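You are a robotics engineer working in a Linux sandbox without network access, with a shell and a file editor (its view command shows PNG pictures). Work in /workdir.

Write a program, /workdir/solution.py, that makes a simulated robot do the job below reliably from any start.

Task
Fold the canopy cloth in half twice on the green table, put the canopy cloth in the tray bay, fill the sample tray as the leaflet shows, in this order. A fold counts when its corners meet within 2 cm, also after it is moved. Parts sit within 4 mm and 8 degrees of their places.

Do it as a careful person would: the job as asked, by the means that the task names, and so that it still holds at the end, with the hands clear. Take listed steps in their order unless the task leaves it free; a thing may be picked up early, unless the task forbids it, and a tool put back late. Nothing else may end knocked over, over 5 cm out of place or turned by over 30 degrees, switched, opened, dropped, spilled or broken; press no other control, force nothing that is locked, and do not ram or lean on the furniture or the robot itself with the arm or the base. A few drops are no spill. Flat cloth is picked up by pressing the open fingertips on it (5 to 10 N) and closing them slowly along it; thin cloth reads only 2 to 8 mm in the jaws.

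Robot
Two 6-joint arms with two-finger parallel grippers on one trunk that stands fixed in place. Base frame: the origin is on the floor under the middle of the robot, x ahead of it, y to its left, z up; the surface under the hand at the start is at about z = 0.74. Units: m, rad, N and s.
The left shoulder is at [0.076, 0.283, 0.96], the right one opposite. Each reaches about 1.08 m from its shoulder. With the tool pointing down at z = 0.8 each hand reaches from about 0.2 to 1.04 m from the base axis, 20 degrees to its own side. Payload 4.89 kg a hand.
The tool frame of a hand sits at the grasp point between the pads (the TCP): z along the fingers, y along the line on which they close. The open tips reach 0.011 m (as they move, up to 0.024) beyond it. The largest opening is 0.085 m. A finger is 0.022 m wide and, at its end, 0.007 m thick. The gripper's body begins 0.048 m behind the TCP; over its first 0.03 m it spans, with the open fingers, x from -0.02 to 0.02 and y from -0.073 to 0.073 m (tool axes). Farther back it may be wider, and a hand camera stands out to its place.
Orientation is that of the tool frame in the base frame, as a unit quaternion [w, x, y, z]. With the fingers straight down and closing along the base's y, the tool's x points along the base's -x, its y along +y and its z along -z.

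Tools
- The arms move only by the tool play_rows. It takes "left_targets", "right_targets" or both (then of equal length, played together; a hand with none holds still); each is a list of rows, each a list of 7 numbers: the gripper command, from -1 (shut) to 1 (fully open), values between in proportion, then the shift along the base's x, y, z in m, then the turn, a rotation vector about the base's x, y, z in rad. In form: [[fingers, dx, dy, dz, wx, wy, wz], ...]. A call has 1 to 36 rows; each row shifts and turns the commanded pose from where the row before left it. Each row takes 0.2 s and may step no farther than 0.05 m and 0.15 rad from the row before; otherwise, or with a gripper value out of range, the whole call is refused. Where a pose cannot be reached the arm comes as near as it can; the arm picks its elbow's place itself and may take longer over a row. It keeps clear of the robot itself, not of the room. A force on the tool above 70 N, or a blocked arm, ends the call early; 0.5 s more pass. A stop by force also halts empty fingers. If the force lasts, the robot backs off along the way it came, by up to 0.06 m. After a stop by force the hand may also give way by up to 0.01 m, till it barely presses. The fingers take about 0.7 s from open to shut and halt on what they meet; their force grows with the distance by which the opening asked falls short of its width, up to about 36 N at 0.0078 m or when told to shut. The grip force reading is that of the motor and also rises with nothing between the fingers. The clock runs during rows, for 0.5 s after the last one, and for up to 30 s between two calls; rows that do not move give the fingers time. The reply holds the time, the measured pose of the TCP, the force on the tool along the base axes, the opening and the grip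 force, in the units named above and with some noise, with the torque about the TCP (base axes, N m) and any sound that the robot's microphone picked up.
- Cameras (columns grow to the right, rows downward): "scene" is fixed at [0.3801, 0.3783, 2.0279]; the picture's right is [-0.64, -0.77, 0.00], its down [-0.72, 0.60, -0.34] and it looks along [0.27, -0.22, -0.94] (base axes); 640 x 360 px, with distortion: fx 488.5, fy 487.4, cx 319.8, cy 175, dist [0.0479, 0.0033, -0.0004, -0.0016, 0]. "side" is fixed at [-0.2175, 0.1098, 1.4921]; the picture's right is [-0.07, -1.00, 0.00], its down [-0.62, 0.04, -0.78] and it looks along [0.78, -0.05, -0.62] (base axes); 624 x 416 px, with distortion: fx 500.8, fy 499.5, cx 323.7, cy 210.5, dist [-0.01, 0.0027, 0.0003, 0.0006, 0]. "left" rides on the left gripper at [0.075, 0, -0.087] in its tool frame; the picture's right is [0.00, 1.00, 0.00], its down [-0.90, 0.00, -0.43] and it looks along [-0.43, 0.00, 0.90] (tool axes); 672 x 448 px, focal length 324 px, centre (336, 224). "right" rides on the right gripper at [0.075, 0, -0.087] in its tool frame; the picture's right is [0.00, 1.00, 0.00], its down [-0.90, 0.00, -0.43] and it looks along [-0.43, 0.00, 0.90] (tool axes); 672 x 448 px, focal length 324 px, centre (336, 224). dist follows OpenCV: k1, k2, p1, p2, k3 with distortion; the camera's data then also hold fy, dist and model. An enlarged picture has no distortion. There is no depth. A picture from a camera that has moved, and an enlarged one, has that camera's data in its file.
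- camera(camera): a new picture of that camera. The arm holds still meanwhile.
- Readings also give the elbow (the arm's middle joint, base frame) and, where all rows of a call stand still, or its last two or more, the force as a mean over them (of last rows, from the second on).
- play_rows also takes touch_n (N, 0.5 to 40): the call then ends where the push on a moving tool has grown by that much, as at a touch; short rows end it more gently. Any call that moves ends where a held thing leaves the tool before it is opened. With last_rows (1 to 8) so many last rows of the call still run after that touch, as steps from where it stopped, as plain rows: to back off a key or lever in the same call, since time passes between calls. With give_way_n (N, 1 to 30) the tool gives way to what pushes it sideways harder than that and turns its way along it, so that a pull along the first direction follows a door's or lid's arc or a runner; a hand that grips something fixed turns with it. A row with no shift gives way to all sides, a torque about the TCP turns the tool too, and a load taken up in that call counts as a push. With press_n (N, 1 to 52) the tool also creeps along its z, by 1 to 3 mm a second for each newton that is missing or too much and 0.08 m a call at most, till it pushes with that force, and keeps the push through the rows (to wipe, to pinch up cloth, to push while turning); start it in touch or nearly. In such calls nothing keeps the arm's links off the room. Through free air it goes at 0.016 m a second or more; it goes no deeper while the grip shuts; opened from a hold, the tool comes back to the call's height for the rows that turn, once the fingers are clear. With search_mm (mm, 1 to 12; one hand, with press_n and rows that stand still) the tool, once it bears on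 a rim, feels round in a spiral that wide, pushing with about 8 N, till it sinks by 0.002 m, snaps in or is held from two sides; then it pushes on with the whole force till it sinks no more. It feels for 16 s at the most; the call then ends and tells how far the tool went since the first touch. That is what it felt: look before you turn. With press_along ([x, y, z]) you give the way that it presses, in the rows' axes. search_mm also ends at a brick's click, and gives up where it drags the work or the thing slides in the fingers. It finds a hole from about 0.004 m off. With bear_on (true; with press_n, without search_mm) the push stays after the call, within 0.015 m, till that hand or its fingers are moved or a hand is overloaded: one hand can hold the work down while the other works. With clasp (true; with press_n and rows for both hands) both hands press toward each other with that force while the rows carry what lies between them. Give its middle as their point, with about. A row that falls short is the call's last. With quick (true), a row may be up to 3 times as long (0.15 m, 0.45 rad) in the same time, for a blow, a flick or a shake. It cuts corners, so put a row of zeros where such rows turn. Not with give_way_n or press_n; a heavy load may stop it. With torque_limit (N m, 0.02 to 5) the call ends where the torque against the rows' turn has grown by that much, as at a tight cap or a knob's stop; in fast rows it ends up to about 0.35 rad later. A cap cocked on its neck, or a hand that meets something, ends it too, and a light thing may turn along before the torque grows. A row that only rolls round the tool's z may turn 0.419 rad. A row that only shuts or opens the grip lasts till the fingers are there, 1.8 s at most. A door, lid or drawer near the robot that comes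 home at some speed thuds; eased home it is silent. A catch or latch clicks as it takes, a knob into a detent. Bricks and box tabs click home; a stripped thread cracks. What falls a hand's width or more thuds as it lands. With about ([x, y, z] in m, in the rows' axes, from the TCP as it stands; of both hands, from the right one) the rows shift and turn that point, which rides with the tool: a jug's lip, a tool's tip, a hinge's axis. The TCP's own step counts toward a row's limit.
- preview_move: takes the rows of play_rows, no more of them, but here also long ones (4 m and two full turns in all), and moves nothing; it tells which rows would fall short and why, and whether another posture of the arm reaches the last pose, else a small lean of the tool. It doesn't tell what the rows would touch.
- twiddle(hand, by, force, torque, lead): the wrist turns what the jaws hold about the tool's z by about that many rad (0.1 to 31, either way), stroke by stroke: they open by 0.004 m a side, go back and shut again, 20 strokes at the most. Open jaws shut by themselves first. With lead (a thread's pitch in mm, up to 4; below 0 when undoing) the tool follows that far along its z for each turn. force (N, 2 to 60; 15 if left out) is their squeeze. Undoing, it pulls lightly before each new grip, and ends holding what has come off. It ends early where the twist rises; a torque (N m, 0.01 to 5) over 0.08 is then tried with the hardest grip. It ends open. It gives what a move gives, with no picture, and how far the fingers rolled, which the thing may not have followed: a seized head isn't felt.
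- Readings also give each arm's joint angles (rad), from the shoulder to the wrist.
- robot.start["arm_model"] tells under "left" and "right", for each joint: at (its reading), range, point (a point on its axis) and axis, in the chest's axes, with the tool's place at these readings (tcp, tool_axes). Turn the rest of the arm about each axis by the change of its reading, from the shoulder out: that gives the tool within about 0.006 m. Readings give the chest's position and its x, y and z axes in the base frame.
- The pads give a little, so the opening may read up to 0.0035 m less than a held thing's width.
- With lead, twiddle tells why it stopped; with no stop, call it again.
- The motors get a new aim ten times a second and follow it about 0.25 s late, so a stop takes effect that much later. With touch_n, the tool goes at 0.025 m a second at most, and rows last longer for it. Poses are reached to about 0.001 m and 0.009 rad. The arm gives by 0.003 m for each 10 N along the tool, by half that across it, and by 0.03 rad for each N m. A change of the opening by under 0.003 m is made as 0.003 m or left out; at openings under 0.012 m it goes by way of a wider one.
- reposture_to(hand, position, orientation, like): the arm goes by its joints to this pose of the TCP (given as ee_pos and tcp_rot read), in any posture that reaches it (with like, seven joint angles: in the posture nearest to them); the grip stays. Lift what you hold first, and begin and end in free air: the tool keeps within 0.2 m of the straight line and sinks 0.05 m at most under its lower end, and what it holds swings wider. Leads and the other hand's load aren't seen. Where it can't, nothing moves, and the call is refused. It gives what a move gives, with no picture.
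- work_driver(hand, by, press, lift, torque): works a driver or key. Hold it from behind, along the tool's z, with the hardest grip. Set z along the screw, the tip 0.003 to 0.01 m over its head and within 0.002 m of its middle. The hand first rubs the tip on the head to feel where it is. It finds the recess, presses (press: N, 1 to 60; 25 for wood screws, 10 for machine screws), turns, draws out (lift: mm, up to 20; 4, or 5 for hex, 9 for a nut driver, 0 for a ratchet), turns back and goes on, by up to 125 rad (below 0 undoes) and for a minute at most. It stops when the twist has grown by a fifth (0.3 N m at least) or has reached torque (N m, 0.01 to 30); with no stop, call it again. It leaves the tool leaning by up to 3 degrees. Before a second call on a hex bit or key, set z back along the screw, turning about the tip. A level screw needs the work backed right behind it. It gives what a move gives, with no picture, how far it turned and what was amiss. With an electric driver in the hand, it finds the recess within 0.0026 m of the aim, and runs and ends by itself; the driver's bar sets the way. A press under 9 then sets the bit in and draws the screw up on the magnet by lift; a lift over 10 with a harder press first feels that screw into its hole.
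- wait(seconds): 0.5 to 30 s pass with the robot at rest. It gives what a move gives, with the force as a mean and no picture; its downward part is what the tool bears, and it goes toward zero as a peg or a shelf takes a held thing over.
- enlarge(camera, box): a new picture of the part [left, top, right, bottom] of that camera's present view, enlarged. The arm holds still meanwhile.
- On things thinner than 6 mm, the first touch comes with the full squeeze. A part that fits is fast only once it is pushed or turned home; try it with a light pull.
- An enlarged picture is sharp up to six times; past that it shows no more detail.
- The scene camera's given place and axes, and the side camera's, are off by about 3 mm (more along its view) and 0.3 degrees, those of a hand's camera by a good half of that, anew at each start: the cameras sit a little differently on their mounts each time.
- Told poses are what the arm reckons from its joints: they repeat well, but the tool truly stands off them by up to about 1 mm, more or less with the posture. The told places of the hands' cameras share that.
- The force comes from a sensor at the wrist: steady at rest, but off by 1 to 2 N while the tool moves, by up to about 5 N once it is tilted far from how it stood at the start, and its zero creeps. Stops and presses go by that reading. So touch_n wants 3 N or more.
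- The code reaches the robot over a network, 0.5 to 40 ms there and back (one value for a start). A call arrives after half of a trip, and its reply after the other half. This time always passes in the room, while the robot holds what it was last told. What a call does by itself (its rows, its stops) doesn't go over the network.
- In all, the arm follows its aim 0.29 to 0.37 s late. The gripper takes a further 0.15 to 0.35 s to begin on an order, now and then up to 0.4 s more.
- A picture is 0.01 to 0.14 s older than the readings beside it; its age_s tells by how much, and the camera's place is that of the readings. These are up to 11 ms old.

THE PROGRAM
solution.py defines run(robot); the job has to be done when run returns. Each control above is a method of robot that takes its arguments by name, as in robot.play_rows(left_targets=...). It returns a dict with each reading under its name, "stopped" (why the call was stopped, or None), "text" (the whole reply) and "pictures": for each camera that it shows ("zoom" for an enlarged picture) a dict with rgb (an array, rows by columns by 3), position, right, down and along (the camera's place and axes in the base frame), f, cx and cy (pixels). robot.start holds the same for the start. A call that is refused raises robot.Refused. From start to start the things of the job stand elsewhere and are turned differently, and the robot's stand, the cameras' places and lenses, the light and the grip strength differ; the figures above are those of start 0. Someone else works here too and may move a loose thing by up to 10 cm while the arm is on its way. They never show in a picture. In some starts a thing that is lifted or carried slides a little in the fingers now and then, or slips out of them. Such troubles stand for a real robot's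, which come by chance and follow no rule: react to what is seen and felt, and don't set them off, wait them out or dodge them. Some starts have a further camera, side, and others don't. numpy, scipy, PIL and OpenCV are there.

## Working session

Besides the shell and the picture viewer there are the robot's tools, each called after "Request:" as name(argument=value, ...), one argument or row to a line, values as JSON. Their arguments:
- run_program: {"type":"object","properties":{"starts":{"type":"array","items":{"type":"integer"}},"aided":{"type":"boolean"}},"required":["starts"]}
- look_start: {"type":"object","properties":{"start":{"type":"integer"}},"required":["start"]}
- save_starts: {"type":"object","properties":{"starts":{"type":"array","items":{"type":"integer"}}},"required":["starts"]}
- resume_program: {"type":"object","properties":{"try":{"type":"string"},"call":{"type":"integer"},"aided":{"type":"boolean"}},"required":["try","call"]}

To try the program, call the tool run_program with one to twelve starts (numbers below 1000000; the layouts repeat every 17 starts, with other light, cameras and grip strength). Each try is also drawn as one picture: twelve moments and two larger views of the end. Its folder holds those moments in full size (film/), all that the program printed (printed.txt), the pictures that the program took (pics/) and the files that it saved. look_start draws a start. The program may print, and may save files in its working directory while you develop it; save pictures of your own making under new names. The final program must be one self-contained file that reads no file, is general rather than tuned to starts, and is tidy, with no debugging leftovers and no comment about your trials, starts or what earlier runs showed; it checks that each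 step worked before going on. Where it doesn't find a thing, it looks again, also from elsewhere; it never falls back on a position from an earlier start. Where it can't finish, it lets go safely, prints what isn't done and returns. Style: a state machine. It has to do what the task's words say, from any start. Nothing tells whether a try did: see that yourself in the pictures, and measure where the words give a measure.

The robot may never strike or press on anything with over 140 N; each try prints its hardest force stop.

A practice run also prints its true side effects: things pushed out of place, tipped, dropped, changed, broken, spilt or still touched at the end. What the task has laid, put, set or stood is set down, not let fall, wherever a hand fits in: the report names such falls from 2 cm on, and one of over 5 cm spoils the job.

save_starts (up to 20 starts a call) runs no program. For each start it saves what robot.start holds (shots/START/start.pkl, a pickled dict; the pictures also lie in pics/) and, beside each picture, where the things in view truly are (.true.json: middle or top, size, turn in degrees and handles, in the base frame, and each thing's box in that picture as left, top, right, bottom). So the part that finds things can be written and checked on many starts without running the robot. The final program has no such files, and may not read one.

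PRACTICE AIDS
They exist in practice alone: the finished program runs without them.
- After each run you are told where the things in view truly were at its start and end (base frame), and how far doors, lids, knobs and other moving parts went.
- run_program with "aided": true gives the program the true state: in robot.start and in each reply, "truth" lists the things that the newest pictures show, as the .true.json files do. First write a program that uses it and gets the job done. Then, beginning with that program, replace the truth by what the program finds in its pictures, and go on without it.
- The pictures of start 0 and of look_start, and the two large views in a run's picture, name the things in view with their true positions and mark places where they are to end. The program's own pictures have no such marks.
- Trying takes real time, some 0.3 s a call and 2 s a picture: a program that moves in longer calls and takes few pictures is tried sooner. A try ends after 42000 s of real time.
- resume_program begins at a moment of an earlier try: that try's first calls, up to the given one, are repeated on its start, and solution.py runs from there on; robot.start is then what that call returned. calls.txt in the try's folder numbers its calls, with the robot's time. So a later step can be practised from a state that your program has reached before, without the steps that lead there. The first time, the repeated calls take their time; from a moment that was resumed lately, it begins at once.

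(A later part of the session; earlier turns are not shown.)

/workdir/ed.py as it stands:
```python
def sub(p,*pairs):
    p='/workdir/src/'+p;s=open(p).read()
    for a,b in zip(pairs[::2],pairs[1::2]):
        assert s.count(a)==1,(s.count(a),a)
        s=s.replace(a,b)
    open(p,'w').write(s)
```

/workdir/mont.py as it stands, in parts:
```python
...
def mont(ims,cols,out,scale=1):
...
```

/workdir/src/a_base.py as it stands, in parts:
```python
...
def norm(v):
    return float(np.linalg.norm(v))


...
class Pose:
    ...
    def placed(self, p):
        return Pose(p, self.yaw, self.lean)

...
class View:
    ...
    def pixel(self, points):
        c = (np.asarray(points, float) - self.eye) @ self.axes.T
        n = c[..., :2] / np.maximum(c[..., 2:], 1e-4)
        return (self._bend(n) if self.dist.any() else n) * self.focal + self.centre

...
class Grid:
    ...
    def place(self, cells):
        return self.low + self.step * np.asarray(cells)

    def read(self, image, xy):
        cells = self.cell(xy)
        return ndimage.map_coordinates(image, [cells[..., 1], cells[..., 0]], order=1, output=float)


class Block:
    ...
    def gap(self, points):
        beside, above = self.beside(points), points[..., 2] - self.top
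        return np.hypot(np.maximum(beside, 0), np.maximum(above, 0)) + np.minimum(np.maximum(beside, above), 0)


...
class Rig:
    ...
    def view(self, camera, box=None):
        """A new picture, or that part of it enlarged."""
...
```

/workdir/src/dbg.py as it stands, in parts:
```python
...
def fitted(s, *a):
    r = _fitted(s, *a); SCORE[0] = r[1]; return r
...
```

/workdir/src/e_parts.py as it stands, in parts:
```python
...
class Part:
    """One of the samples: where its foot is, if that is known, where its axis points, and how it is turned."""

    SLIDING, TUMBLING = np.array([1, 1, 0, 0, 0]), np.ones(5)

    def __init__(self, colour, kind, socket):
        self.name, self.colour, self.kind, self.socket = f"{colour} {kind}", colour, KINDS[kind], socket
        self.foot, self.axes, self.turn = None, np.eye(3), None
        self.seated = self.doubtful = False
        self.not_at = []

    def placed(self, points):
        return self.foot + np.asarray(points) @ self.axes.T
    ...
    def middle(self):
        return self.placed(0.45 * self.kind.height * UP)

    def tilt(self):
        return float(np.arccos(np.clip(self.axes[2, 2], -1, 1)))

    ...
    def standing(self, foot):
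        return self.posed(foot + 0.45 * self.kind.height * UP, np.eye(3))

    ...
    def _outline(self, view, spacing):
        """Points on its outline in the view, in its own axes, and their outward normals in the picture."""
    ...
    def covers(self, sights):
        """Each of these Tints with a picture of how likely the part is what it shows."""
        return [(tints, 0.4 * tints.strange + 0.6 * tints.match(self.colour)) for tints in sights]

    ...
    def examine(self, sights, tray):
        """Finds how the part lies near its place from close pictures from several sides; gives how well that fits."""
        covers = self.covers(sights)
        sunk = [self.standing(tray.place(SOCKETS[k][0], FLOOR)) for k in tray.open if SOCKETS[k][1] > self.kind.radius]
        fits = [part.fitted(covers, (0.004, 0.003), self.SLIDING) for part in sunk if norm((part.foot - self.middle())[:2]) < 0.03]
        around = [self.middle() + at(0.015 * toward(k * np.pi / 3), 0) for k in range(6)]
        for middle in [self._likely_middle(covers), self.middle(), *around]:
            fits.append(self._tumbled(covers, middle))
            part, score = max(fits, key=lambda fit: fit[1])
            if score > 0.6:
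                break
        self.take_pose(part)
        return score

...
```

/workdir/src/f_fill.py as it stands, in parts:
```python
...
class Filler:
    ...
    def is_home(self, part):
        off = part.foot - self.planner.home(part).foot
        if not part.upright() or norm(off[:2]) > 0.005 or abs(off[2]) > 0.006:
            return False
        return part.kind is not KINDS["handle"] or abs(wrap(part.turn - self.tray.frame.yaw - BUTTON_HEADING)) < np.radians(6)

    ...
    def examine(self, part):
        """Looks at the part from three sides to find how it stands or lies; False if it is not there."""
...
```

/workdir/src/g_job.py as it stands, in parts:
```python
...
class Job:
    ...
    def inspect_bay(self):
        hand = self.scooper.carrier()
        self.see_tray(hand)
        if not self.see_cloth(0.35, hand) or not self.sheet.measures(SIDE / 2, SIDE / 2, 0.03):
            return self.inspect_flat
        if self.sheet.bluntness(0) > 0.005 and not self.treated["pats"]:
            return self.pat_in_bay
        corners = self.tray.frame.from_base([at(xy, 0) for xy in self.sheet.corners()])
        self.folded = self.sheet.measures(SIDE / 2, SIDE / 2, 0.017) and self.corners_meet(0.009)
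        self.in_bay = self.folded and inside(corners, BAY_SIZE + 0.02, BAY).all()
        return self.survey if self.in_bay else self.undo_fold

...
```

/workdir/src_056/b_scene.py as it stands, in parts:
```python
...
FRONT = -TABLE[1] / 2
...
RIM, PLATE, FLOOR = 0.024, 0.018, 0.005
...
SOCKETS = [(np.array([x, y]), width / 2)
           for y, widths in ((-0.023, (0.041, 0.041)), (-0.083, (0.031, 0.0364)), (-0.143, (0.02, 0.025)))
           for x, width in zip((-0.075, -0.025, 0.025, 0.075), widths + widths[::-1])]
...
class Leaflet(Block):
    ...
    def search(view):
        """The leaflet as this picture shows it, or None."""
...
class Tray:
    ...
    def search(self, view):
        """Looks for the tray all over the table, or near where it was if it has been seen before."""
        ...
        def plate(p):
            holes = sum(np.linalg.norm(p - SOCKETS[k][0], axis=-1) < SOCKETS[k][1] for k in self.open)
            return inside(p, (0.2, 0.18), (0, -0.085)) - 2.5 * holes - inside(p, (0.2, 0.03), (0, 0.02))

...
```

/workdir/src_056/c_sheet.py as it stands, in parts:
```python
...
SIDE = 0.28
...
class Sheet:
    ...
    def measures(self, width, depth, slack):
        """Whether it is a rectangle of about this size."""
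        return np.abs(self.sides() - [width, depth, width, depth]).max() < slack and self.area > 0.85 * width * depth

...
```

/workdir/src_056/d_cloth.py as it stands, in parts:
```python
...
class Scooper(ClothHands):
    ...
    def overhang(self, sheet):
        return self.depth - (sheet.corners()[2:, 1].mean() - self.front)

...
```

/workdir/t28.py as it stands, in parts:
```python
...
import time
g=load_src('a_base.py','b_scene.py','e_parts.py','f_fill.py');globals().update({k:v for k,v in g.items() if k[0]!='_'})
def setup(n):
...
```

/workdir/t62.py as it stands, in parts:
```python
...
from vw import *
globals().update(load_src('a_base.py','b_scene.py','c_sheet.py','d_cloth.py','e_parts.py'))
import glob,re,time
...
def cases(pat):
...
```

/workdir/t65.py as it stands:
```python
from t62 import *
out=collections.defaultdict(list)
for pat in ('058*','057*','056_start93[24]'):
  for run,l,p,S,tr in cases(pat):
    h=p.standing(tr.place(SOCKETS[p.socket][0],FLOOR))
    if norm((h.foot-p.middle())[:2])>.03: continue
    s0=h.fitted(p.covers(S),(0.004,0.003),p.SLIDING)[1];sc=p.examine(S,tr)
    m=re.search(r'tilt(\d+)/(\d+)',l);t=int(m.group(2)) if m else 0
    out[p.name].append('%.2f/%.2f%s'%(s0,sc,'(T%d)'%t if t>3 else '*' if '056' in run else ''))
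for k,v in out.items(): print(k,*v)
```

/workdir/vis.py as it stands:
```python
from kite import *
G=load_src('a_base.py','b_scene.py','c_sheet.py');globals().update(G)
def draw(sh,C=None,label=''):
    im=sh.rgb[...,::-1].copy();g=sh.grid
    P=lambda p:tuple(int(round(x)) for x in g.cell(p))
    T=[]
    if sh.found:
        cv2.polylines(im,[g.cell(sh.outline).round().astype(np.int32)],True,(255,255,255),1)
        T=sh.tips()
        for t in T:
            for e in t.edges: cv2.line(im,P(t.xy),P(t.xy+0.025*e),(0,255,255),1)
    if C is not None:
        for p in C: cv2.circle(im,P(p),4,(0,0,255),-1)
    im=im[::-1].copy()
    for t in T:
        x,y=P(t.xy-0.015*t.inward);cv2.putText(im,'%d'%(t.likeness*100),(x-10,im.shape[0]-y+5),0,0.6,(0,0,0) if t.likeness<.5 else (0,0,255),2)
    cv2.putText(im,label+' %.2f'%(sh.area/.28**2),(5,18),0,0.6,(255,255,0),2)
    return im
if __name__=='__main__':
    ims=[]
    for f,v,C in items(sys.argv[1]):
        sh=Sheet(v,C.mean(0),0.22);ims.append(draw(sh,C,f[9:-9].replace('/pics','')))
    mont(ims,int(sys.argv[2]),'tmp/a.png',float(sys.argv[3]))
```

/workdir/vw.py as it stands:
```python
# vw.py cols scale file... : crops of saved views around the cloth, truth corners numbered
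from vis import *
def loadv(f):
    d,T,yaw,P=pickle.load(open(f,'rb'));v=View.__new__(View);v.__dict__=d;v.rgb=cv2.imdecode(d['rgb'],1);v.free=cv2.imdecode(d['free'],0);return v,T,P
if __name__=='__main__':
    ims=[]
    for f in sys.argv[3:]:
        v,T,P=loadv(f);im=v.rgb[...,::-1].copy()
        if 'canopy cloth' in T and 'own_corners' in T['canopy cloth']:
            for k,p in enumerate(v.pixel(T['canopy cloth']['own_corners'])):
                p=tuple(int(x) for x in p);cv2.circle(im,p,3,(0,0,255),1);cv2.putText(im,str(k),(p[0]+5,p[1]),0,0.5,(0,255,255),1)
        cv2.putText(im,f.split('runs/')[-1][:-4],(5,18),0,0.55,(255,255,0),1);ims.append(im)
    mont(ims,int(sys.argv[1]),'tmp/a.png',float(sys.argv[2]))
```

```bash
cd /workdir; cat > t66.py <<'EOF'
from t62 import *
ims=[]
for run,l,p,S,tr in cases('058_start2'):
    if p.name not in ('pink knob','white runner','silver finial'): continue
    h=p.standing(tr.place(SOCKETS[p.socket][0],FLOOR))
    h,s0=h.fitted(p.covers(S),(0.004,0.003),p.SLIDING);sc=p.examine(S,tr);print(l[:120],h.foot,s0,p.foot,np.degrees(p.tilt()),sc)
    for t in S:
        im=t.view.rgb[...,::-1].copy();im=np.uint8(255*(im/255)**.7)
        for q0,c in ((h,(0,0,255)),(p,(255,255,0))):
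            P=q0.placed(q0._outline(t.view,8)[0]);P=P[t.plate.gap(P)>0]
            for q in t.view.pixel(P): cv2.circle(im,tuple(int(x) for x in q),2,c,-1)
        ims.append(im[60:400,130:540])
mont(ims,3,'tmp/a.png',.9)
EOF
python t66.py
```

```text
269 415 EXAMINE white runner True 0.87 [1.6 0.9 0.5] turn-9 [ 304. -196.    5.] [0. 0. 1.] [ 0.302 -0.198  0.005] 0.5464609152448081 [ 0.3   -0.198  0.007] 4.528822025452528 0.8550968141167977
323 492 EXAMINE pink knob True 0.75 [-0.7 -0.6 -9.3] tilt173/0 [ 254. -196.   34.] [-0.083 -0.066 -0.994] [ 0.253 -0.196  0.005] 0.42901689172673374 [ 0.254 -0.196  0.034] 173.8142869002508 0.767560665789312
406 616 EXAMINE silver finial True 0.29 [  2.2   2.9 -13.7] tilt164/0 [ 201. -257.   21.] [ 0.152  0.214 -0.965] [ 0.202 -0.257  0.005] 0.27351972653295104 [ 0.202 -0.258  0.002] 3.5904696218962266 0.3255084893214061
```

View /workdir/tmp/a.png

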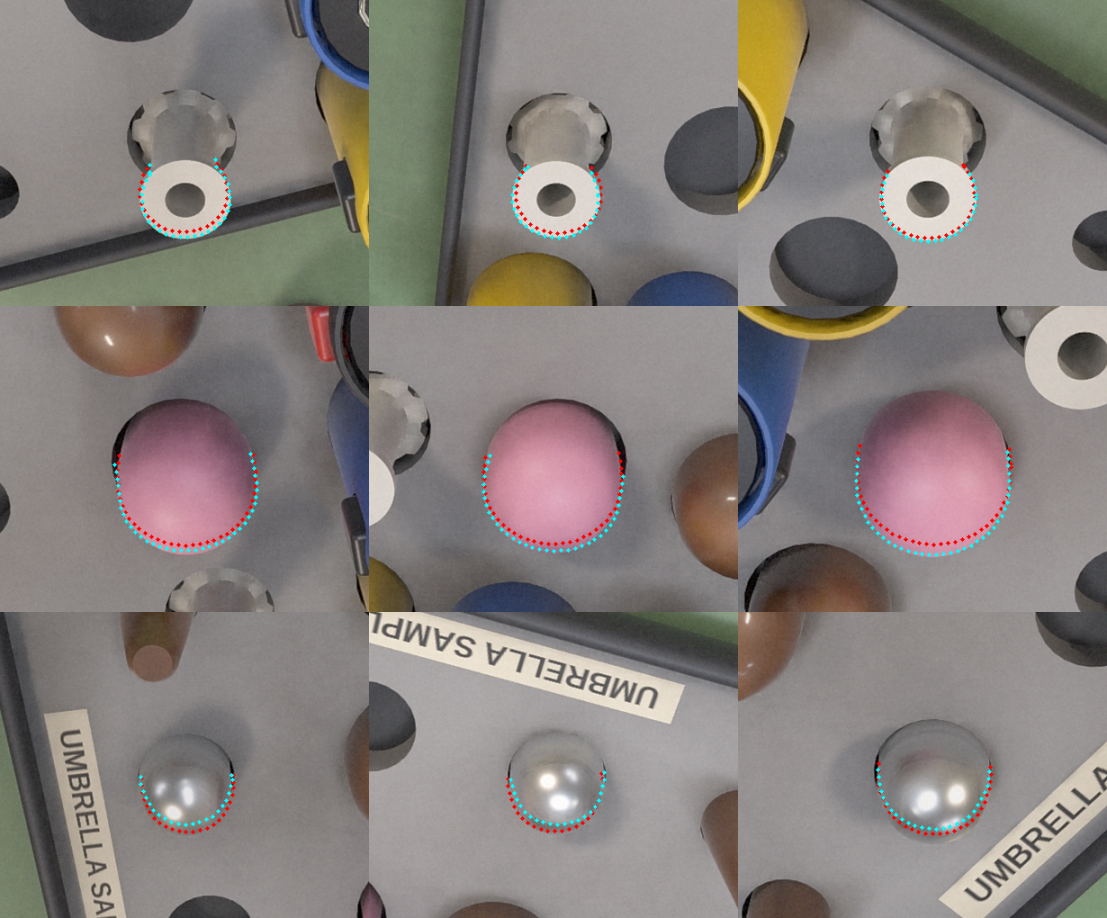

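```bash
cd /workdir; python - <<'EOF'
from ed import sub
sub('e_parts.py','''    SLIDING, TUMBLING = np.array([1, 1, 0, 0, 0]), np.ones(5)
''','''    SLIDING, RISING, TUMBLING = np.array([1, 1, 0, 0, 0]), np.array([1, 1, 1, 0, 0]), np.ones(5)
''','''        fits = [part.fitted(covers, (0.004, 0.003), self.SLIDING) for part in sunk if norm((part.foot - self.middle())[:2]) < 0.03]
''','''        fits = [part.fitted(covers, (0.006, 0.003), self.RISING) for part in sunk if norm((part.foot - self.middle())[:2]) < 0.03]
        fits = [(part, 1.2 * score) for part, score in fits]
''','''        """Finds how the part lies near its place from close pictures from several sides; gives how well that fits."""
''','''        """Finds how the part lies near its place from close pictures from several sides; gives how well that fits.

        Little shows of a part in a socket, so other attitudes have to fit clearly better than that one.
        """
''')
sub('f_fill.py','< np.radians(6)','< np.radians(5)')
EOF
sed -i 's/(0.004,0.003),p.SLIDING/(0.006,0.003),p.RISING/; s/s0,sc,/s0*1.2,sc,/' t65.py; python t65.py
```

```text
red handle 1.04/1.04 1.02/1.02 1.02/1.02 0.99/0.99
black handle 0.78/0.78 0.73/0.73 0.73/0.73 0.73/0.73
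blue handle 0.90/0.90 0.91/0.91 0.84/0.84 0.91/0.91
yellow handle 0.99/0.99 1.00/1.00 0.99/0.99 0.90/0.90
black runner 0.69/0.69 0.68/0.68 0.76/0.76 0.64/0.64 0.16/0.68* 0.32/0.61*
white runner 1.06/1.06 1.06/1.06 1.08/1.08 1.07/1.07
brown knob 0.74/0.74 0.76/0.76 0.78/0.78 0.75/0.75
pink knob 1.03/1.03 0.88/0.88 0.95/0.95 0.94/0.94
brown ferrule 0.99/0.99 0.92/0.92 0.24/0.83(T71) 0.97/0.97 0.96/0.96 0.25/0.74(T71)
gold ferrule 0.23/0.78(T71) 0.90/0.90 0.92/0.92 0.31/0.76(T94) 0.31/0.76(T94) 0.93/0.93 0.91/0.91 0.25/0.79(T71) 0.23/0.75(T71) 0.31/0.77(T94)
silver finial 0.43/0.43 0.40/0.40 0.43/0.43 0.37/0.37
teal finial 1.08/1.08 1.04/1.04 1.08/1.08 1.07/1.07
```

```bash
cd /workdir; awk '/^class Scooper/,0' src/d_cloth.py; grep -n "SNAP" runs/056_start941/notes.txt | tail -6 | cut -c1-140
```

```text
class Scooper(ClothHands):
    """Takes all layers of the folded cloth by an end that stands out over the table's front."""

    OVERHANG = 0.022
    GAP = 0.003
    TO_CORNER = 0.02
    FLAT = 1.3
    YAW = np.pi
    # The turned end comes down steeply, so that its free corners don't droop, and from their side, so that they trail.
    LANDING = [(0.086, 0.109, 0.2, 0.008), (0.053, 0.087, 0.2, 0.012), (0.031, 0.055, 0.25, 0.015),
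               (0.0155, 0.028, 0.35, 0.011), (0.007, 0.015, 0.6, 0.004), (0.003, 0.011, 0.9, 0.0)]

    def __init__(self, rig, tray):
        super().__init__(rig, tray)
        self.x, self.front, self.depth, self.swings = 0.0, FRONT, SIDE, 0

    def choose_place(self, x, depth):
        """Measures the table's front at x, where folded cloth of this depth is to stand out over it."""
        rig = self.rig
        for aside in (0.0, -0.15, 0.15):
            rig.make_way("left", rig.facing("left", [x + aside, -0.255, 0.0], 0.35, np.pi / 2), JAW_MAX)
            front = front_edge(rig.view("left"), x)
            if front:
                break
        self.x, self.front, self.depth, self.swings = x, front or FRONT, depth, 0

    def goal(self):
        return np.array([self.x, self.front - self.OVERHANG + self.depth / 2])

    def overhang(self, sheet):
        return self.depth - (sheet.corners()[2:, 1].mean() - self.front)

    def in_place(self, sheet):
        errors = [self.overhang(sheet) - self.OVERHANG + 0.001, sheet.corners()[:, 0].mean() - self.x, sheet.slant()]
        return (np.abs(errors) < np.multiply([0.007, 0.025, 0.06], max(1.0, self.swings / 4))).all()

    def swing(self, sheet, turn):
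        """Slides the folded cloth to where it has room, turns it there till it is square to the table, and on to its place."""
        corners, goal = sheet.corners(), self.goal()
        middle, self.swings = corners.mean(0), self.swings + 1
        if not turn and sheet.outline[:, 1].min() < self.front:
            middle = corners[2:].mean(0) - self.depth / 2 * left_of(toward(sheet.slant()))
        turn -= sheet.slant()
        reach = np.linalg.norm(corners - sheet.middle, axis=1).max()
        pivot = np.array([min(goal[0], self.right_edge() + 0.02 - reach), max(goal[1], FRONT + reach)])
        track = [(pivot, share * turn) for share in np.linspace(0, 1, 5)] if abs(turn) > 0.4 else []
        return self.slide("left", sheet, 0.075, track + [(goal + turned(sheet.middle - middle, turn), turn)])

    @staticmethod
    def _resting(tip, yaw, lean, opening):
        """The pose with the jaws one over the other and the lower fingertip at tip."""
        pose = Pose(tip, yaw, lean)
        lower = pose.axes[:, 1] * -np.sign(pose.axes[2, 1])
        return pose.moved(-finger_length(opening) * pose.axes[:, 2] - opening / 2 * lower)

    def _work_upper_jaw(self, hand, tip, yaw, lean, openings):
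        """Takes the jaws through these openings while the lower fingertip stays at tip."""
        rig = self.rig
        steps = [rig.pose(hand).p] + [self._resting(tip, yaw, lean, opening).p for opening in openings]
        rig.jaws[hand] = openings[-1]
        rig.play({hand: [rig.row(hand, b - a, jaws=opening) for a, b, opening in zip(steps, steps[1:], openings)]
                  + [rig.row(hand)] * 2})

    def _scoop(self, hand, x, sheet):
        """Sweeps the drooping layers up with the lower finger and shuts the jaws; False if they hold nothing."""
        rig, y = self.rig, self.front - self.GAP
        way = [(0.06, 0.1, 0.8), (0.065, 0.0, 1.15), (0.04, -0.04, self.FLAT), (0.0, -0.04, self.FLAT),
               (0.0, -0.022, self.FLAT), (0.007, -0.003, self.FLAT), (0.0, -0.003, self.FLAT)]
        poses = [self._resting([x, y - back, z], self.YAW, (0.0, lean), JAW_MAX) for back, z, lean in way]
        rig.make_way(hand, poses[0], JAW_MAX)
        if not sheet.unmoved(rig.view(hand), self.front + 0.02):
            return False
        rig.go(hand, *poses[1:3])
        rig.go(hand, poses[3], speed=0.08)
        rig.go(hand, *poses[4:], speed=0.03)
        self._work_upper_jaw(hand, [x, y - 0.001, -0.001], self.YAW, (0.0, self.FLAT), np.linspace(JAW_MAX, 0.0, 9)[1:])
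        if rig.width(hand) > 0.001:
            return True
        rig.set_jaws({hand: JAW_MAX})
        rig.go(hand, *poses[1::-1])
        return False

    def _carry(self, hand, poses, speed):
        """Takes the held cloth through these poses; False, with the hand drawn off, if it has lost the cloth."""
        self.rig.go(hand, *poses, speed=speed)
        if self.holds(hand):
            return True
        self.leave([hand])
        return False

    def _let_go(self, hand):
        """Opens the jaws a little and draws the lower finger out from under the cloth."""
        rig = self.rig
        pose = rig.pose(hand)
        self._work_upper_jaw(hand, rig.tip(hand), pose.yaw, pose.lean, [0.008, 0.016])
        out = rig.pose(hand).moved(at(-0.03 * unit(pose.lean), 0.0))
        rig.insist({hand: [self.hover(hand, out, height) for height in (0.022, 0.1)]}, speed=0.1)

    def fold_place(self):
        """The x at which the left hand reaches farthest over the table's front."""
        root = self.rig.frame.from_base(self.rig.arms["left"].root)
        return float(np.clip(root[0] + 0.255, -0.2, self.right_edge() - 0.075))

    def fold(self, sheet):
        """Turns the strip's near half over onto its far half; False if it was not lifted."""
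        rig, hand, corners = self.rig, "left", sheet.corners()
        x, held = corners[:2, 0].mean() + 0.003, self.overhang(sheet) - self.GAP
        if not self._scoop(hand, x, sheet):
            return False
        to_corner, radius = corners[1, 0] - x + 0.001, self.depth / 2 - held
        end = Frame([corners[2, 0], self.front + 0.008 + self.depth / 2, 0.0], 0.0)

        def over(back, z, lean, aside=0.0):
            tip = end.to_base([aside - to_corner, -back, z])
            return self._resting(tip, self.YAW + end.yaw, turned([0.0, lean], end.yaw), 0.0)

        def arc(degrees, slack):
            angle = np.radians(degrees)
            back, z = (radius - slack) * toward(angle) + [self.depth / 2, 0.0]
            return over(back, z, np.clip(np.pi / 2 - angle - 0.3 * (degrees < 60), -most, 0.85))

        most = next((lean for lean in np.arange(0.9, 0.3, -0.05) if rig.reaches(hand, over(held, 0.011, -lean - 0.04))), 0.3)
        if self._carry(hand, [arc(14, 0.0)], 0.08) and self._carry(hand, [arc(k, 0.004) for k in (25, 45, 70, 90)], 0.1):
            end = strip_end(rig.view(hand), end)
            landing = [over(held + back, z, -min(lean, most), aside) for back, z, lean, aside in self.LANDING]
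            if self._carry(hand, landing[:3], 0.08) and self._carry(hand, landing[3:], 0.05):
                self._let_go(hand)
        return True

    def carrier(self):
        """The hand that reaches the bay with the least stretch."""
        return min(HANDS, key=lambda hand: self.rig.posture(hand, Pose(self.tray.place(BAY, 0.1), 0.0, (0.0, 0.5))).stretch)

    def _lay_poses(self, hand, x, near, length):
        """The way on which the hanging packet is laid with its held end at near, as flat as there is room for."""
        rig, turn = self.rig, self.tray.frame.yaw
        for last in np.arange(0.9, 0.45, -0.05):
            way = [(0.115, length + 0.07, 0.5), (0.11, length + 0.005, 0.5), (0.04, 0.055, (0.5 + last) / 2), (0.0, 0.018, last)]
            poses = [rig.tipped(hand, self.tray.place([x, near + y], z), self.YAW + turn, turned([0.0, lean], turn))
                     for y, z, lean in way]
            if all(poses) and min(rig.room(hand, pose, 0.018, ["tray"]) for pose in poses) > 0.008:
                return poses
        return None

    def stow(self, sheet):
        """Lays the packet in the bay; False if it was not lifted."""
        rig, hand = self.rig, self.carrier()
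        x, y = sheet.corners()[:, 0].mean() - self.TO_CORNER, self.front - self.GAP
        held = self.overhang(sheet) - self.GAP
        lift = [rig.tipped(hand, [x, y + on, z], self.YAW, (0.0, lean)) for on, z, lean in ((0.015, 0.05, 1.2), (0.08, 0.19, 0.5))]
        lay = self._lay_poses(hand, BAY[0] - self.TO_CORNER, BAY[1] - self.depth / 2 + held + 0.005, self.depth - held)
        if not lay or not all(lift) or not self._scoop(hand, x, sheet):
            return False
        if self._carry(hand, lift + lay[:1], 0.12) and self._carry(hand, lay[1:], 0.06):
            self._let_go(hand)
        return True
506:386 781 SNAP bring_to_edge-inspect_edge  area0.51 sides [137. 280. 143. 283.] flaws 
522:401 812 SNAP fold_again-inspect_packet  area0.26 sides [143. 140. 143. 142.] flaws 
534:412 830 SNAP inspect_packet-pat_packet  area0.26 sides [146. 139. 141. 141.] flaws 
544:421 852 SNAP bring_to_edge-inspect_edge  area0.26 sides [139. 142. 147. 142.] flaws 
563:438 892 SNAP stow-inspect_bay  area0.24 sides [128. 151. 139. 124.] flaws 
574:447 905 SNAP pat_in_bay-inspect_bay  area0.24 sides [127. 151. 143. 128.] flaws 
```

```bash
cd /workdir; for f in runs/05[256]_*/notes.txt; do echo ${f:14:3} $(grep "SNAP" $f | grep -E "inspect_bay|pat_packet" | tail -3 | sed -E 's/.*SNAP [a-z_]+-([a-z_]+) .*(pairs\[[0-9, ]+\])? area(0\.[0-9]+) sides (\[[^]]*\]).*/\1 \3 \4/; s/inspect_//; s/pat_packet/T/; s/\.( |\])/\1/g') $(grep "SNAP" $f | tail -1 | grep -o "pairs.*\] area" | cut -d, -f3 | cut -d] -f1); done; R=runs/056_start941; python vw.py 3 0.9 $R/view_421_left.pkl $R/view_438_*.pkl $R/view_447_*.pkl
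```

```text
816 T 0.26 [144 140 143 144] bay 0.27 [145 144 146 142] bay 0.27 [146 144 146 144] 15
817 T 0.27 [143 148 141 142] bay 0.27 [144 143 145 145] bay 0.27 [145 143 144 147] 9
818 bay 0.27 [143 144 146 144] bay 0.29 [146 143 150 159] flat 0.29 [162 143 141 158] 33
819 T 0.26 [144 144 141 143] bay 0.27 [138 142 148 147] bay 0.27 [144 141 146 148] 9
820 T 0.26 [141 142 142 145] bay 0.27 [142 142 144 145] bay 0.27 [144 140 144 146] 7
821 T 0.26 [143 138 148 145] bay 0.28 [153 143 146 144] bay 0.28 [154 143 146 146] 25
822 318
823 T 0.27 [145 139 146 147] bay 0.27 [147 145 146 142] bay 0.27 [148 145 146 143] 10
824 T 0.26 [143 133 145 148] bay 0.27 [148 146 145 138] bay 0.27 [148 146 145 139] 10
825 T 0.26 [144 140 143 143] bay 0.27 [145 144 146 145] bay 0.27 [145 144 147 145] 11
830 T 0.26 [142 141 145 144] bay 0.27 [147 149 145 141] bay 0.27 [147 149 145 141] 8
831 T 0.26 [140 136 146 141] bay 0.27 [150 143 143 147] bay 0.27 [150 142 144 147] 17
918
919 T 0.26 [142 142 140 141] bay 0.27 [142 146 145 143]
920
921 T 0.26 [144 142 142 144] bay 0.27 [143 145 147 142]
922 T 0.27 [142 144 144 144] bay 0.27 [146 145 144 142] bay 0.27 [145 144 144 143]
923 T 0.26 [145 134 142 142] bay 0.27 [145 145 147 136]
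924 T 0.27 [143 142 148 145] bay 0.26 [141 143 141 145]
925 T 0.26 [146 135 139 148] bay 0.26 [143 144 146 140] bay 0.27 [143 144 146 140]
926 T 0.26 [142 141 143 146] bay 0.27 [143 144 145 142]
927 T 0.26 [143 140 140 144] bay 0.27 [140 144 147 143]
928 T 0.27 [143 141 142 146] bay 0.28 [147 150 148 141] bay 0.28 [146 149 149 144]
929 T 0.26 [148 142 140 144] bay 0.27 [139 142 150 145] bay 0.27 [139 141 151 147]
930 T 0.27 [142 139 147 148] bay 0.27 [148 148 144 141]
931 T 0.26 [142 142 144 144] bay 0.27 [146 145 146 141] bay 0.27 [147 144 146 142]
932 T 0.27 [143 142 145 146] bay 0.27 [147 145 146 142] bay 0.27 [148 145 145 143]
933 T 0.26 [146 139 142 143] bay 0.27 [146 146 149 143] bay 0.27 [146 144 149 144]
934 T 0.27 [143 140 143 148] bay 0.27 [142 144 145 143] bay 0.27 [143 144 146 143]
935 T 0.26 [144 138 144 145] bay 0.27 [149 146 145 142] bay 0.27 [148 146 147 143]
936 T 0.26 [145 142 143 141] bay 0.27 [145 144 146 144]
937 T 0.28 [143 144 152 145] bay 0.28 [154 144 144 145] bay 0.28 [154 143 144 145]
938 T 0.27 [145 141 145 149] bay 0.27 [147 145 147 143] bay 0.27 [147 144 147 144]
939 T 0.27 [143 141 152 146] bay 0.28 [153 143 146 143] bay 0.28 [152 144 146 143]
940 T 0.27 [144 138 148 147] bay 0.27 [149 146 143 144] bay 0.27 [148 146 144 143]
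941 T 0.26 [146 139 141 141] bay 0.24 [128 151 139 124] bay 0.24 [127 151 143 128]
```

View /workdir/tmp/a.png

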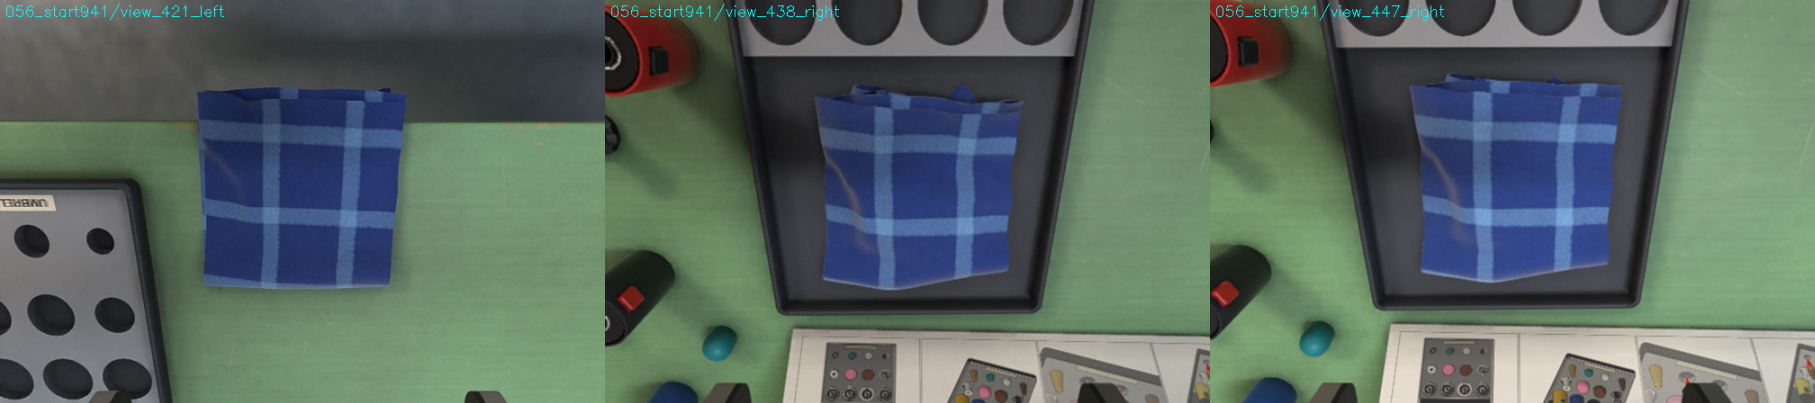

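```bash
cd /workdir; awk '/def corners/,/def flaws/' src/c_sheet.py | head -75; awk '$1>=421 && $1<=440' runs/056_start941/notes.txt | cut -c1-150
```

```text
    def corners(self):
        """Where four straight lines along its sides meet, counter-clockwise from the near left."""
        box = cv2.boxPoints(cv2.minAreaRect(self.outline.astype(np.float32))).astype(float)
        box = np.array(sorted(box, key=lambda corner: heading(corner - box.mean(0))))
        for _ in range(2):
            lines = []
            for a, b in zip(box, np.roll(box, -1, 0)):
                along, off = turned(self.outline - a, -heading(b - a)).T
                near = (np.abs(along / norm(b - a) - 0.5) < 0.42) & (off < 0.045)
                if near.sum() < 20:
                    return box
                lines.append(cv2.fitLine(self.outline[near].astype(np.float32), cv2.DIST_L1, 0, 1e-4, 1e-3).ravel())
            normals = np.array([left_of(line[:2]) for line in lines])
            offsets = np.array([normal @ line[2:] for normal, line in zip(normals, lines)])
            box = np.array([np.linalg.lstsq(normals[[k - 1, k]], offsets[[k - 1, k]], rcond=None)[0] for k in range(4)])
        return box

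    def sides(self):
        """The lengths of its near, right, far and left sides."""
        corners = self.corners()
        return np.linalg.norm(np.roll(corners, -1, 0) - corners, axis=1)

    def slant(self):
        """How far its sides are turned from those of the table."""
        a, b, c, d = self.corners()
        return heading(b + c - a - d + left_of(a + b - c - d))

    def measures(self, width, depth, slack):
        """Whether it is a rectangle of about this size."""
        return np.abs(self.sides() - [width, depth, width, depth]).max() < slack and self.area > 0.85 * width * depth

    def bluntness(self, k):
        """How far the outline falls short of a sharp corner at k, as it does where the layers' corners don't meet."""
        near = turned(self.outline - self.corners()[k], -self.slant() - k * np.pi / 2)
        near = near[np.argsort(np.linalg.norm(near, axis=1))[:100]]
        return float(np.linalg.norm(near - near.min(0), axis=1).min())

    def _beyond_stripe(self, a, b):
        """How far each point of the outline lies beyond the last stripe along the side from a to b."""
        along, steps = unit(b - a), np.arange(-0.02, 0.11, 0.001)
        marks = np.arange(0.0, norm(b - a), 0.002)
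        patch = a + marks[:, None, None] * along + steps[:, None] * left_of(along)
        stripes, within = self.grid.read(self.stripes, patch), self.grid.read(self.depth, patch) > 0.002
        ridges = (stripes[:, 11:-11] - np.maximum(stripes[:, 22:], stripes[:, :-22])) * (within[:, 22:] & within[:, :-22])
        waves = np.maximum(ridges, 0) ** 2 * np.interp(steps[11:-11], [0.04, 0.07], [1.0, 0.3])
        waves = ndimage.gaussian_filter1d(waves @ np.exp(2j * np.pi * (steps[11:-11] - 0.014) / STRIPE_PITCH), 4)
        turns = np.unwrap(np.angle(waves)) / (2 * np.pi)
        line = 0.014 + STRIPE_PITCH * (turns - np.round(np.median(turns)))
        return np.interp((self.outline - a) @ along, marks, line) - (self.outline - a) @ left_of(along)

    def _shortfalls(self):
        """The ways from each point of the outline to where the stripes put the near, right, far and left edges."""
        corners = self.corners()
        ends = list(zip(corners, np.roll(corners, -1, 0)))
        beyond = [self._beyond_stripe(a, b) for a, b in ends]
        margins = [np.percentile(np.sort(out)[-250:], 75) for out in beyond]

        def doubt(k):
            """How unlikely it is that side k has the narrow margin and the opposite side the wide one."""
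            missing = np.subtract(STRIPE_INSETS, [margins[k], margins[k - 2]])
            return np.sqrt(np.abs(missing) * np.where(missing < 0, 3, 1)).sum()

        return np.array([np.outer(np.maximum(STRIPE_INSETS[int(doubt(k) > doubt(k - 2))] - beyond[k], 0), left_of(unit(a - b)))
                         for k, (a, b) in enumerate(ends)])

    def lacks(self, k):
        """(point of the outline, way from it to the flat cloth's outline) at corner k, then along its two edges."""
        corners, ways = self.corners(), self._shortfalls()
        j = np.linalg.norm(ways[k] + ways[k - 1], axis=1).argmin()
        found = [(self.outline[j], ways[k, j] + ways[k - 1, j])]
        for share, (side, end) in itertools.product((0.1, 0.21, 0.32, 0.43), ((k, k - 3), (k - 1, k - 1))):
            j = np.linalg.norm(self.outline - corners[k] - share * (corners[end] - corners[k]), axis=1).argmin()
            found.append((self.outline[j], ways[side, j]))
        return found

421 852 SNAP bring_to_edge-inspect_edge  area0.26 sides [139. 142. 147. 142.] flaws 
421 852 STATE stow 
422 856 l [-512. -423.  312.] F[ 0. -0. -0.] w85.2 []
423 859 r [ 219. -166.  246.] F[-1. -0.  0.] w85.2 []
424 859 TRACK True [ 220.2 -115.6    0. ] -0.15
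424 859 FRONT -0.3397843739982778 0.13980854 0.016913831 -0.01424649078398943
425 863 r [ -21. -373.  130.] F[-2.  1.  0.] w85.2 []
427 865 r [ -21. -372.    1.] F[-2.  1.  1.] w85.2 []
428 866 r [ -21. -331.    1.] F[-2.  1.  0.] w85.2 []
429 869 r [ -21. -331.   38.] F[-2.  1.  1.] w85.2 []
430 872 r [ -21. -343.    3.] F[-2.  3. 11.] w2.7 []
431 878 r [202.  39. 193.] F[-2.  1.  0.] w2.7 []
432 882 r [201. -75.  18.] F[-2.  1.  1.] w2.7 []
433 884 r [200. -69.  23.] F[-2.  1.  0.] w15.9 []
434 886 r [200. -98. 123.] F[-2.  1. -0.] w15.9 []
434 886 STATE inspect_bay 
435 890 r [ 219. -164.  246.] F[-1.  0.  0.] w85.2 []
436 890 TRACK True [ 220.9 -115.8    0. ] -0.11
437 892 r [224. -36. 246.] F[-1.  0. -0.] w85.2 []
438 892 SNAP stow-inspect_bay  area0.24 sides [128. 151. 139. 124.] flaws 
438 892 STATE pat_in_bay 
439 895 r [169. -50.  27.] F[-1. -0.  0.] w0.0 []
440 897 r [168. -56.   8.] F[-1.  1.  1.] w0.0 ['touch_n']
```

```bash
cd /workdir; cat > t67.py <<'EOF'
import glob,re,numpy as np
R=[]
for f in sorted(glob.glob('runs/0[45]*_start*/notes.txt')):
    if f[5:8] not in ('042','043','047','052','055','056','059','060','061'): continue
    L=open(f).read().split('\n')
    for i,l in enumerate(L):
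        if 'STATE stow' in l:
            nx=[s for s in L[i:] if 'SNAP' in s][:1];fr=[s for s in L[i:] if ' FRONT ' in s][:1]
            if not nx or 'stow-inspect_bay' not in nx[0] or 'sides' not in nx[0]: continue
            pv=[s for s in L[:i] if 'SNAP' in s][-1];pr=lambda s:(re.findall(r'pairs\[.*?(\d+)\]',s) or [''])[0]
            j=L.index(fr[0],i);w=[float(re.search(r' w([\d.]+)',s).group(1)) for s in L[j:j+16] if re.search(r' w([\d.]+) \[',s)]
            R.append((float(fr[0].split()[5])*1000,f[5:8],f[14:17],pr(pv),pr(nx[0]),re.search(r'area([\d.]+)',nx[0]).group(1),min(w),np.degrees(float(fr[0].split()[6]))))
print(' | '.join('%.0f %s/%s %s>%s %s w%.1f s%.0f'%r for r in sorted(R)))
EOF
python t67.py
```

```text
15 055/928 > 0.28 w2.9 s-0 | 15 042/512 11>9 0.27 w2.9 s-1 | 15 055/921 > 0.27 w3.0 s-1 | 17 043/614 11>9 0.27 w2.8 s-1 | 17 056/941 > 0.24 w2.7 s-1 | 17 043/616 12>8 0.26 w2.7 s1 | 17 042/514 21>14 0.28 w3.0 s-1 | 17 056/931 > 0.27 w2.8 s-1 | 17 056/937 > 0.26 w2.8 s1 | 17 056/930 > 0.27 w2.9 s1 | 17 043/624 30>29 0.27 w2.8 s-1 | 17 052/831 16>17 0.27 w3.2 s-0 | 18 043/612 27>22 0.27 w3.6 s0 | 18 056/939 > 0.25 w2.8 s-0 | 18 042/511 19>17 0.27 w2.9 s-0 | 18 043/622 27>24 0.28 w2.7 s-0 | 18 055/919 > 0.27 w3.2 s-0 | 18 055/926 > 0.27 w2.7 s-0 | 18 052/816 14>19 0.27 w2.9 s-0 | 18 055/925 > 0.26 w2.8 s-0 | 18 055/923 > 0.27 w2.8 s-1 | 18 052/820 13>6 0.27 w2.9 s-0 | 18 042/523 35>32 0.26 w2.9 s-1 | 18 043/627 18>18 0.27 w2.9 s-1 | 18 052/830 10>8 0.27 w2.8 s1 | 18 043/626 12>12 0.27 w2.8 s-0 | 19 052/821 23>26 0.28 w2.7 s-0 | 19 056/938 > 0.27 w3.2 s-0 | 19 056/936 > 0.27 w2.9 s-0 | 19 052/824 8>10 0.27 w2.9 s-1 | 19 043/621 22>22 0.27 w2.8 s-0 | 19 055/924 > 0.26 w2.7 s-0 | 19 056/933 > 0.27 w2.9 s-0 | 19 052/819 11>9 0.27 w2.9 s-0 | 19 042/526 24>21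 0.28 w2.9 s-1 | 19 042/515 39>38 0.27 w2.9 s-2 | 19 043/619 10>10 0.27 w2.8 s-1 | 19 055/929 > 0.27 w2.7 s1 | 19 043/617 21>19 0.27 w3.1 s-1 | 20 042/518 20>16 0.27 w2.7 s-1 | 20 056/940 > 0.27 w2.7 s-0 | 20 042/513 17>15 0.28 w2.8 s-1 | 20 056/939 > 0.28 w2.8 s-0 | 20 055/922 > 0.27 w2.9 s-0 | 20 056/937 > 0.28 w2.8 s-0 | 20 043/613 15>16 0.27 w2.8 s-1 | 20 042/516 26>17 0.26 w2.9 s-2 | 20 055/927 > 0.27 w2.7 s-1 | 21 056/932 > 0.27 w2.9 s0 | 21 042/521 9>12 0.27 w2.7 s0 | 21 052/823 8>11 0.27 w2.7 s-1 | 21 056/934 > 0.27 w2.9 s0 | 21 047/719 27>27 0.26 w2.9 s2 | 21 042/517 39>35 0.27 w2.9 s-2 | 21 052/825 20>13 0.27 w2.9 s-0 | 21 056/935 > 0.27 w3.2 s-1 | 21 052/818 10>6 0.27 w2.7 s-0 | 22 052/817 10>11 0.27 w3.1 s-1 | 22 042/510 39>28 0.27 w3.2 s-1 | 22 047/721 21>19 0.28 w2.9 s-1 | 23 047/714 16>121 0.29 w2.0 s-1 | 23 047/720 31>89 0.28 w2.8 s-1 | 23 047/725 15>35 0.27 w3.2 s-1 | 23 047/717 14>12 0.27 w2.9 s1 | 23 047/727 14>11 0.28 w2.9 s0 | 24 047/723 16>15 0.28 w2.7 s0 | 24 047/728 11>11 0.28 w2.8 s-1 | 25 047/730 14>14 0.27 w2.8 s-0 | 25 047/722 41>44 0.27 w2.9 s-1
```

```bash
cd /workdir; grep -n "OVERHANG" src/[a-g]_*.py | cut -c1-150; python - <<'EOF'
from ed import sub
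sub('d_cloth.py','''    OVERHANG = 0.022
    GAP = 0.003''','''    GAP = 0.003''','''    def goal(self):
        return np.array([self.x, self.front - self.OVERHANG + self.depth / 2])
''','''    def _wanted_overhang(self):
        """More for the packet than for the strip, as the ends of four layers differ more."""
        return 0.022 if self.depth > 0.75 * SIDE else 0.026

    def goal(self):
        return np.array([self.x, self.front - self._wanted_overhang() + self.depth / 2])
''','self.overhang(sheet) - self.OVERHANG + 0.001','self.overhang(sheet) - self._wanted_overhang() + 0.001')
sub('g_job.py','self.folded = self.sheet.measures(SIDE / 2, SIDE / 2, 0.017) and','self.folded = self.sheet.measures(SIDE / 2 + 0.004, SIDE / 2 + 0.004, 0.013) and')
EOF
./build.sh a_base.py b_scene.py c_sheet.py d_cloth.py e_parts.py f_fill.py g_job.py dbg.py && timeout 550 python fake2.py 6 | tail -3 | cut -c1-400
```

```text
src/d_cloth.py:617:    OVERHANG = 0.022
src/d_cloth.py:641:        return np.array([self.x, self.front - self.OVERHANG + self.depth / 2])
src/d_cloth.py:647:        errors = [self.overhang(sheet) - self.OVERHANG + 0.001, sheet.corners()[:, 0].mean() - self.x, sheet.slant()]
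start 6
0.66 s 0.66 s 0.99/2,1,1,2 P2 0.99/1,1,1,2 h3=-0.0(0) fold_once 0.49 B1.0,1.1 e 0.49 fold_again 0.25 pat_packet 0.25 B1.1 e 0.24 stow 0.25 B1.3
248 s 137 calls {'tray': [0.12, -0.3]}
```

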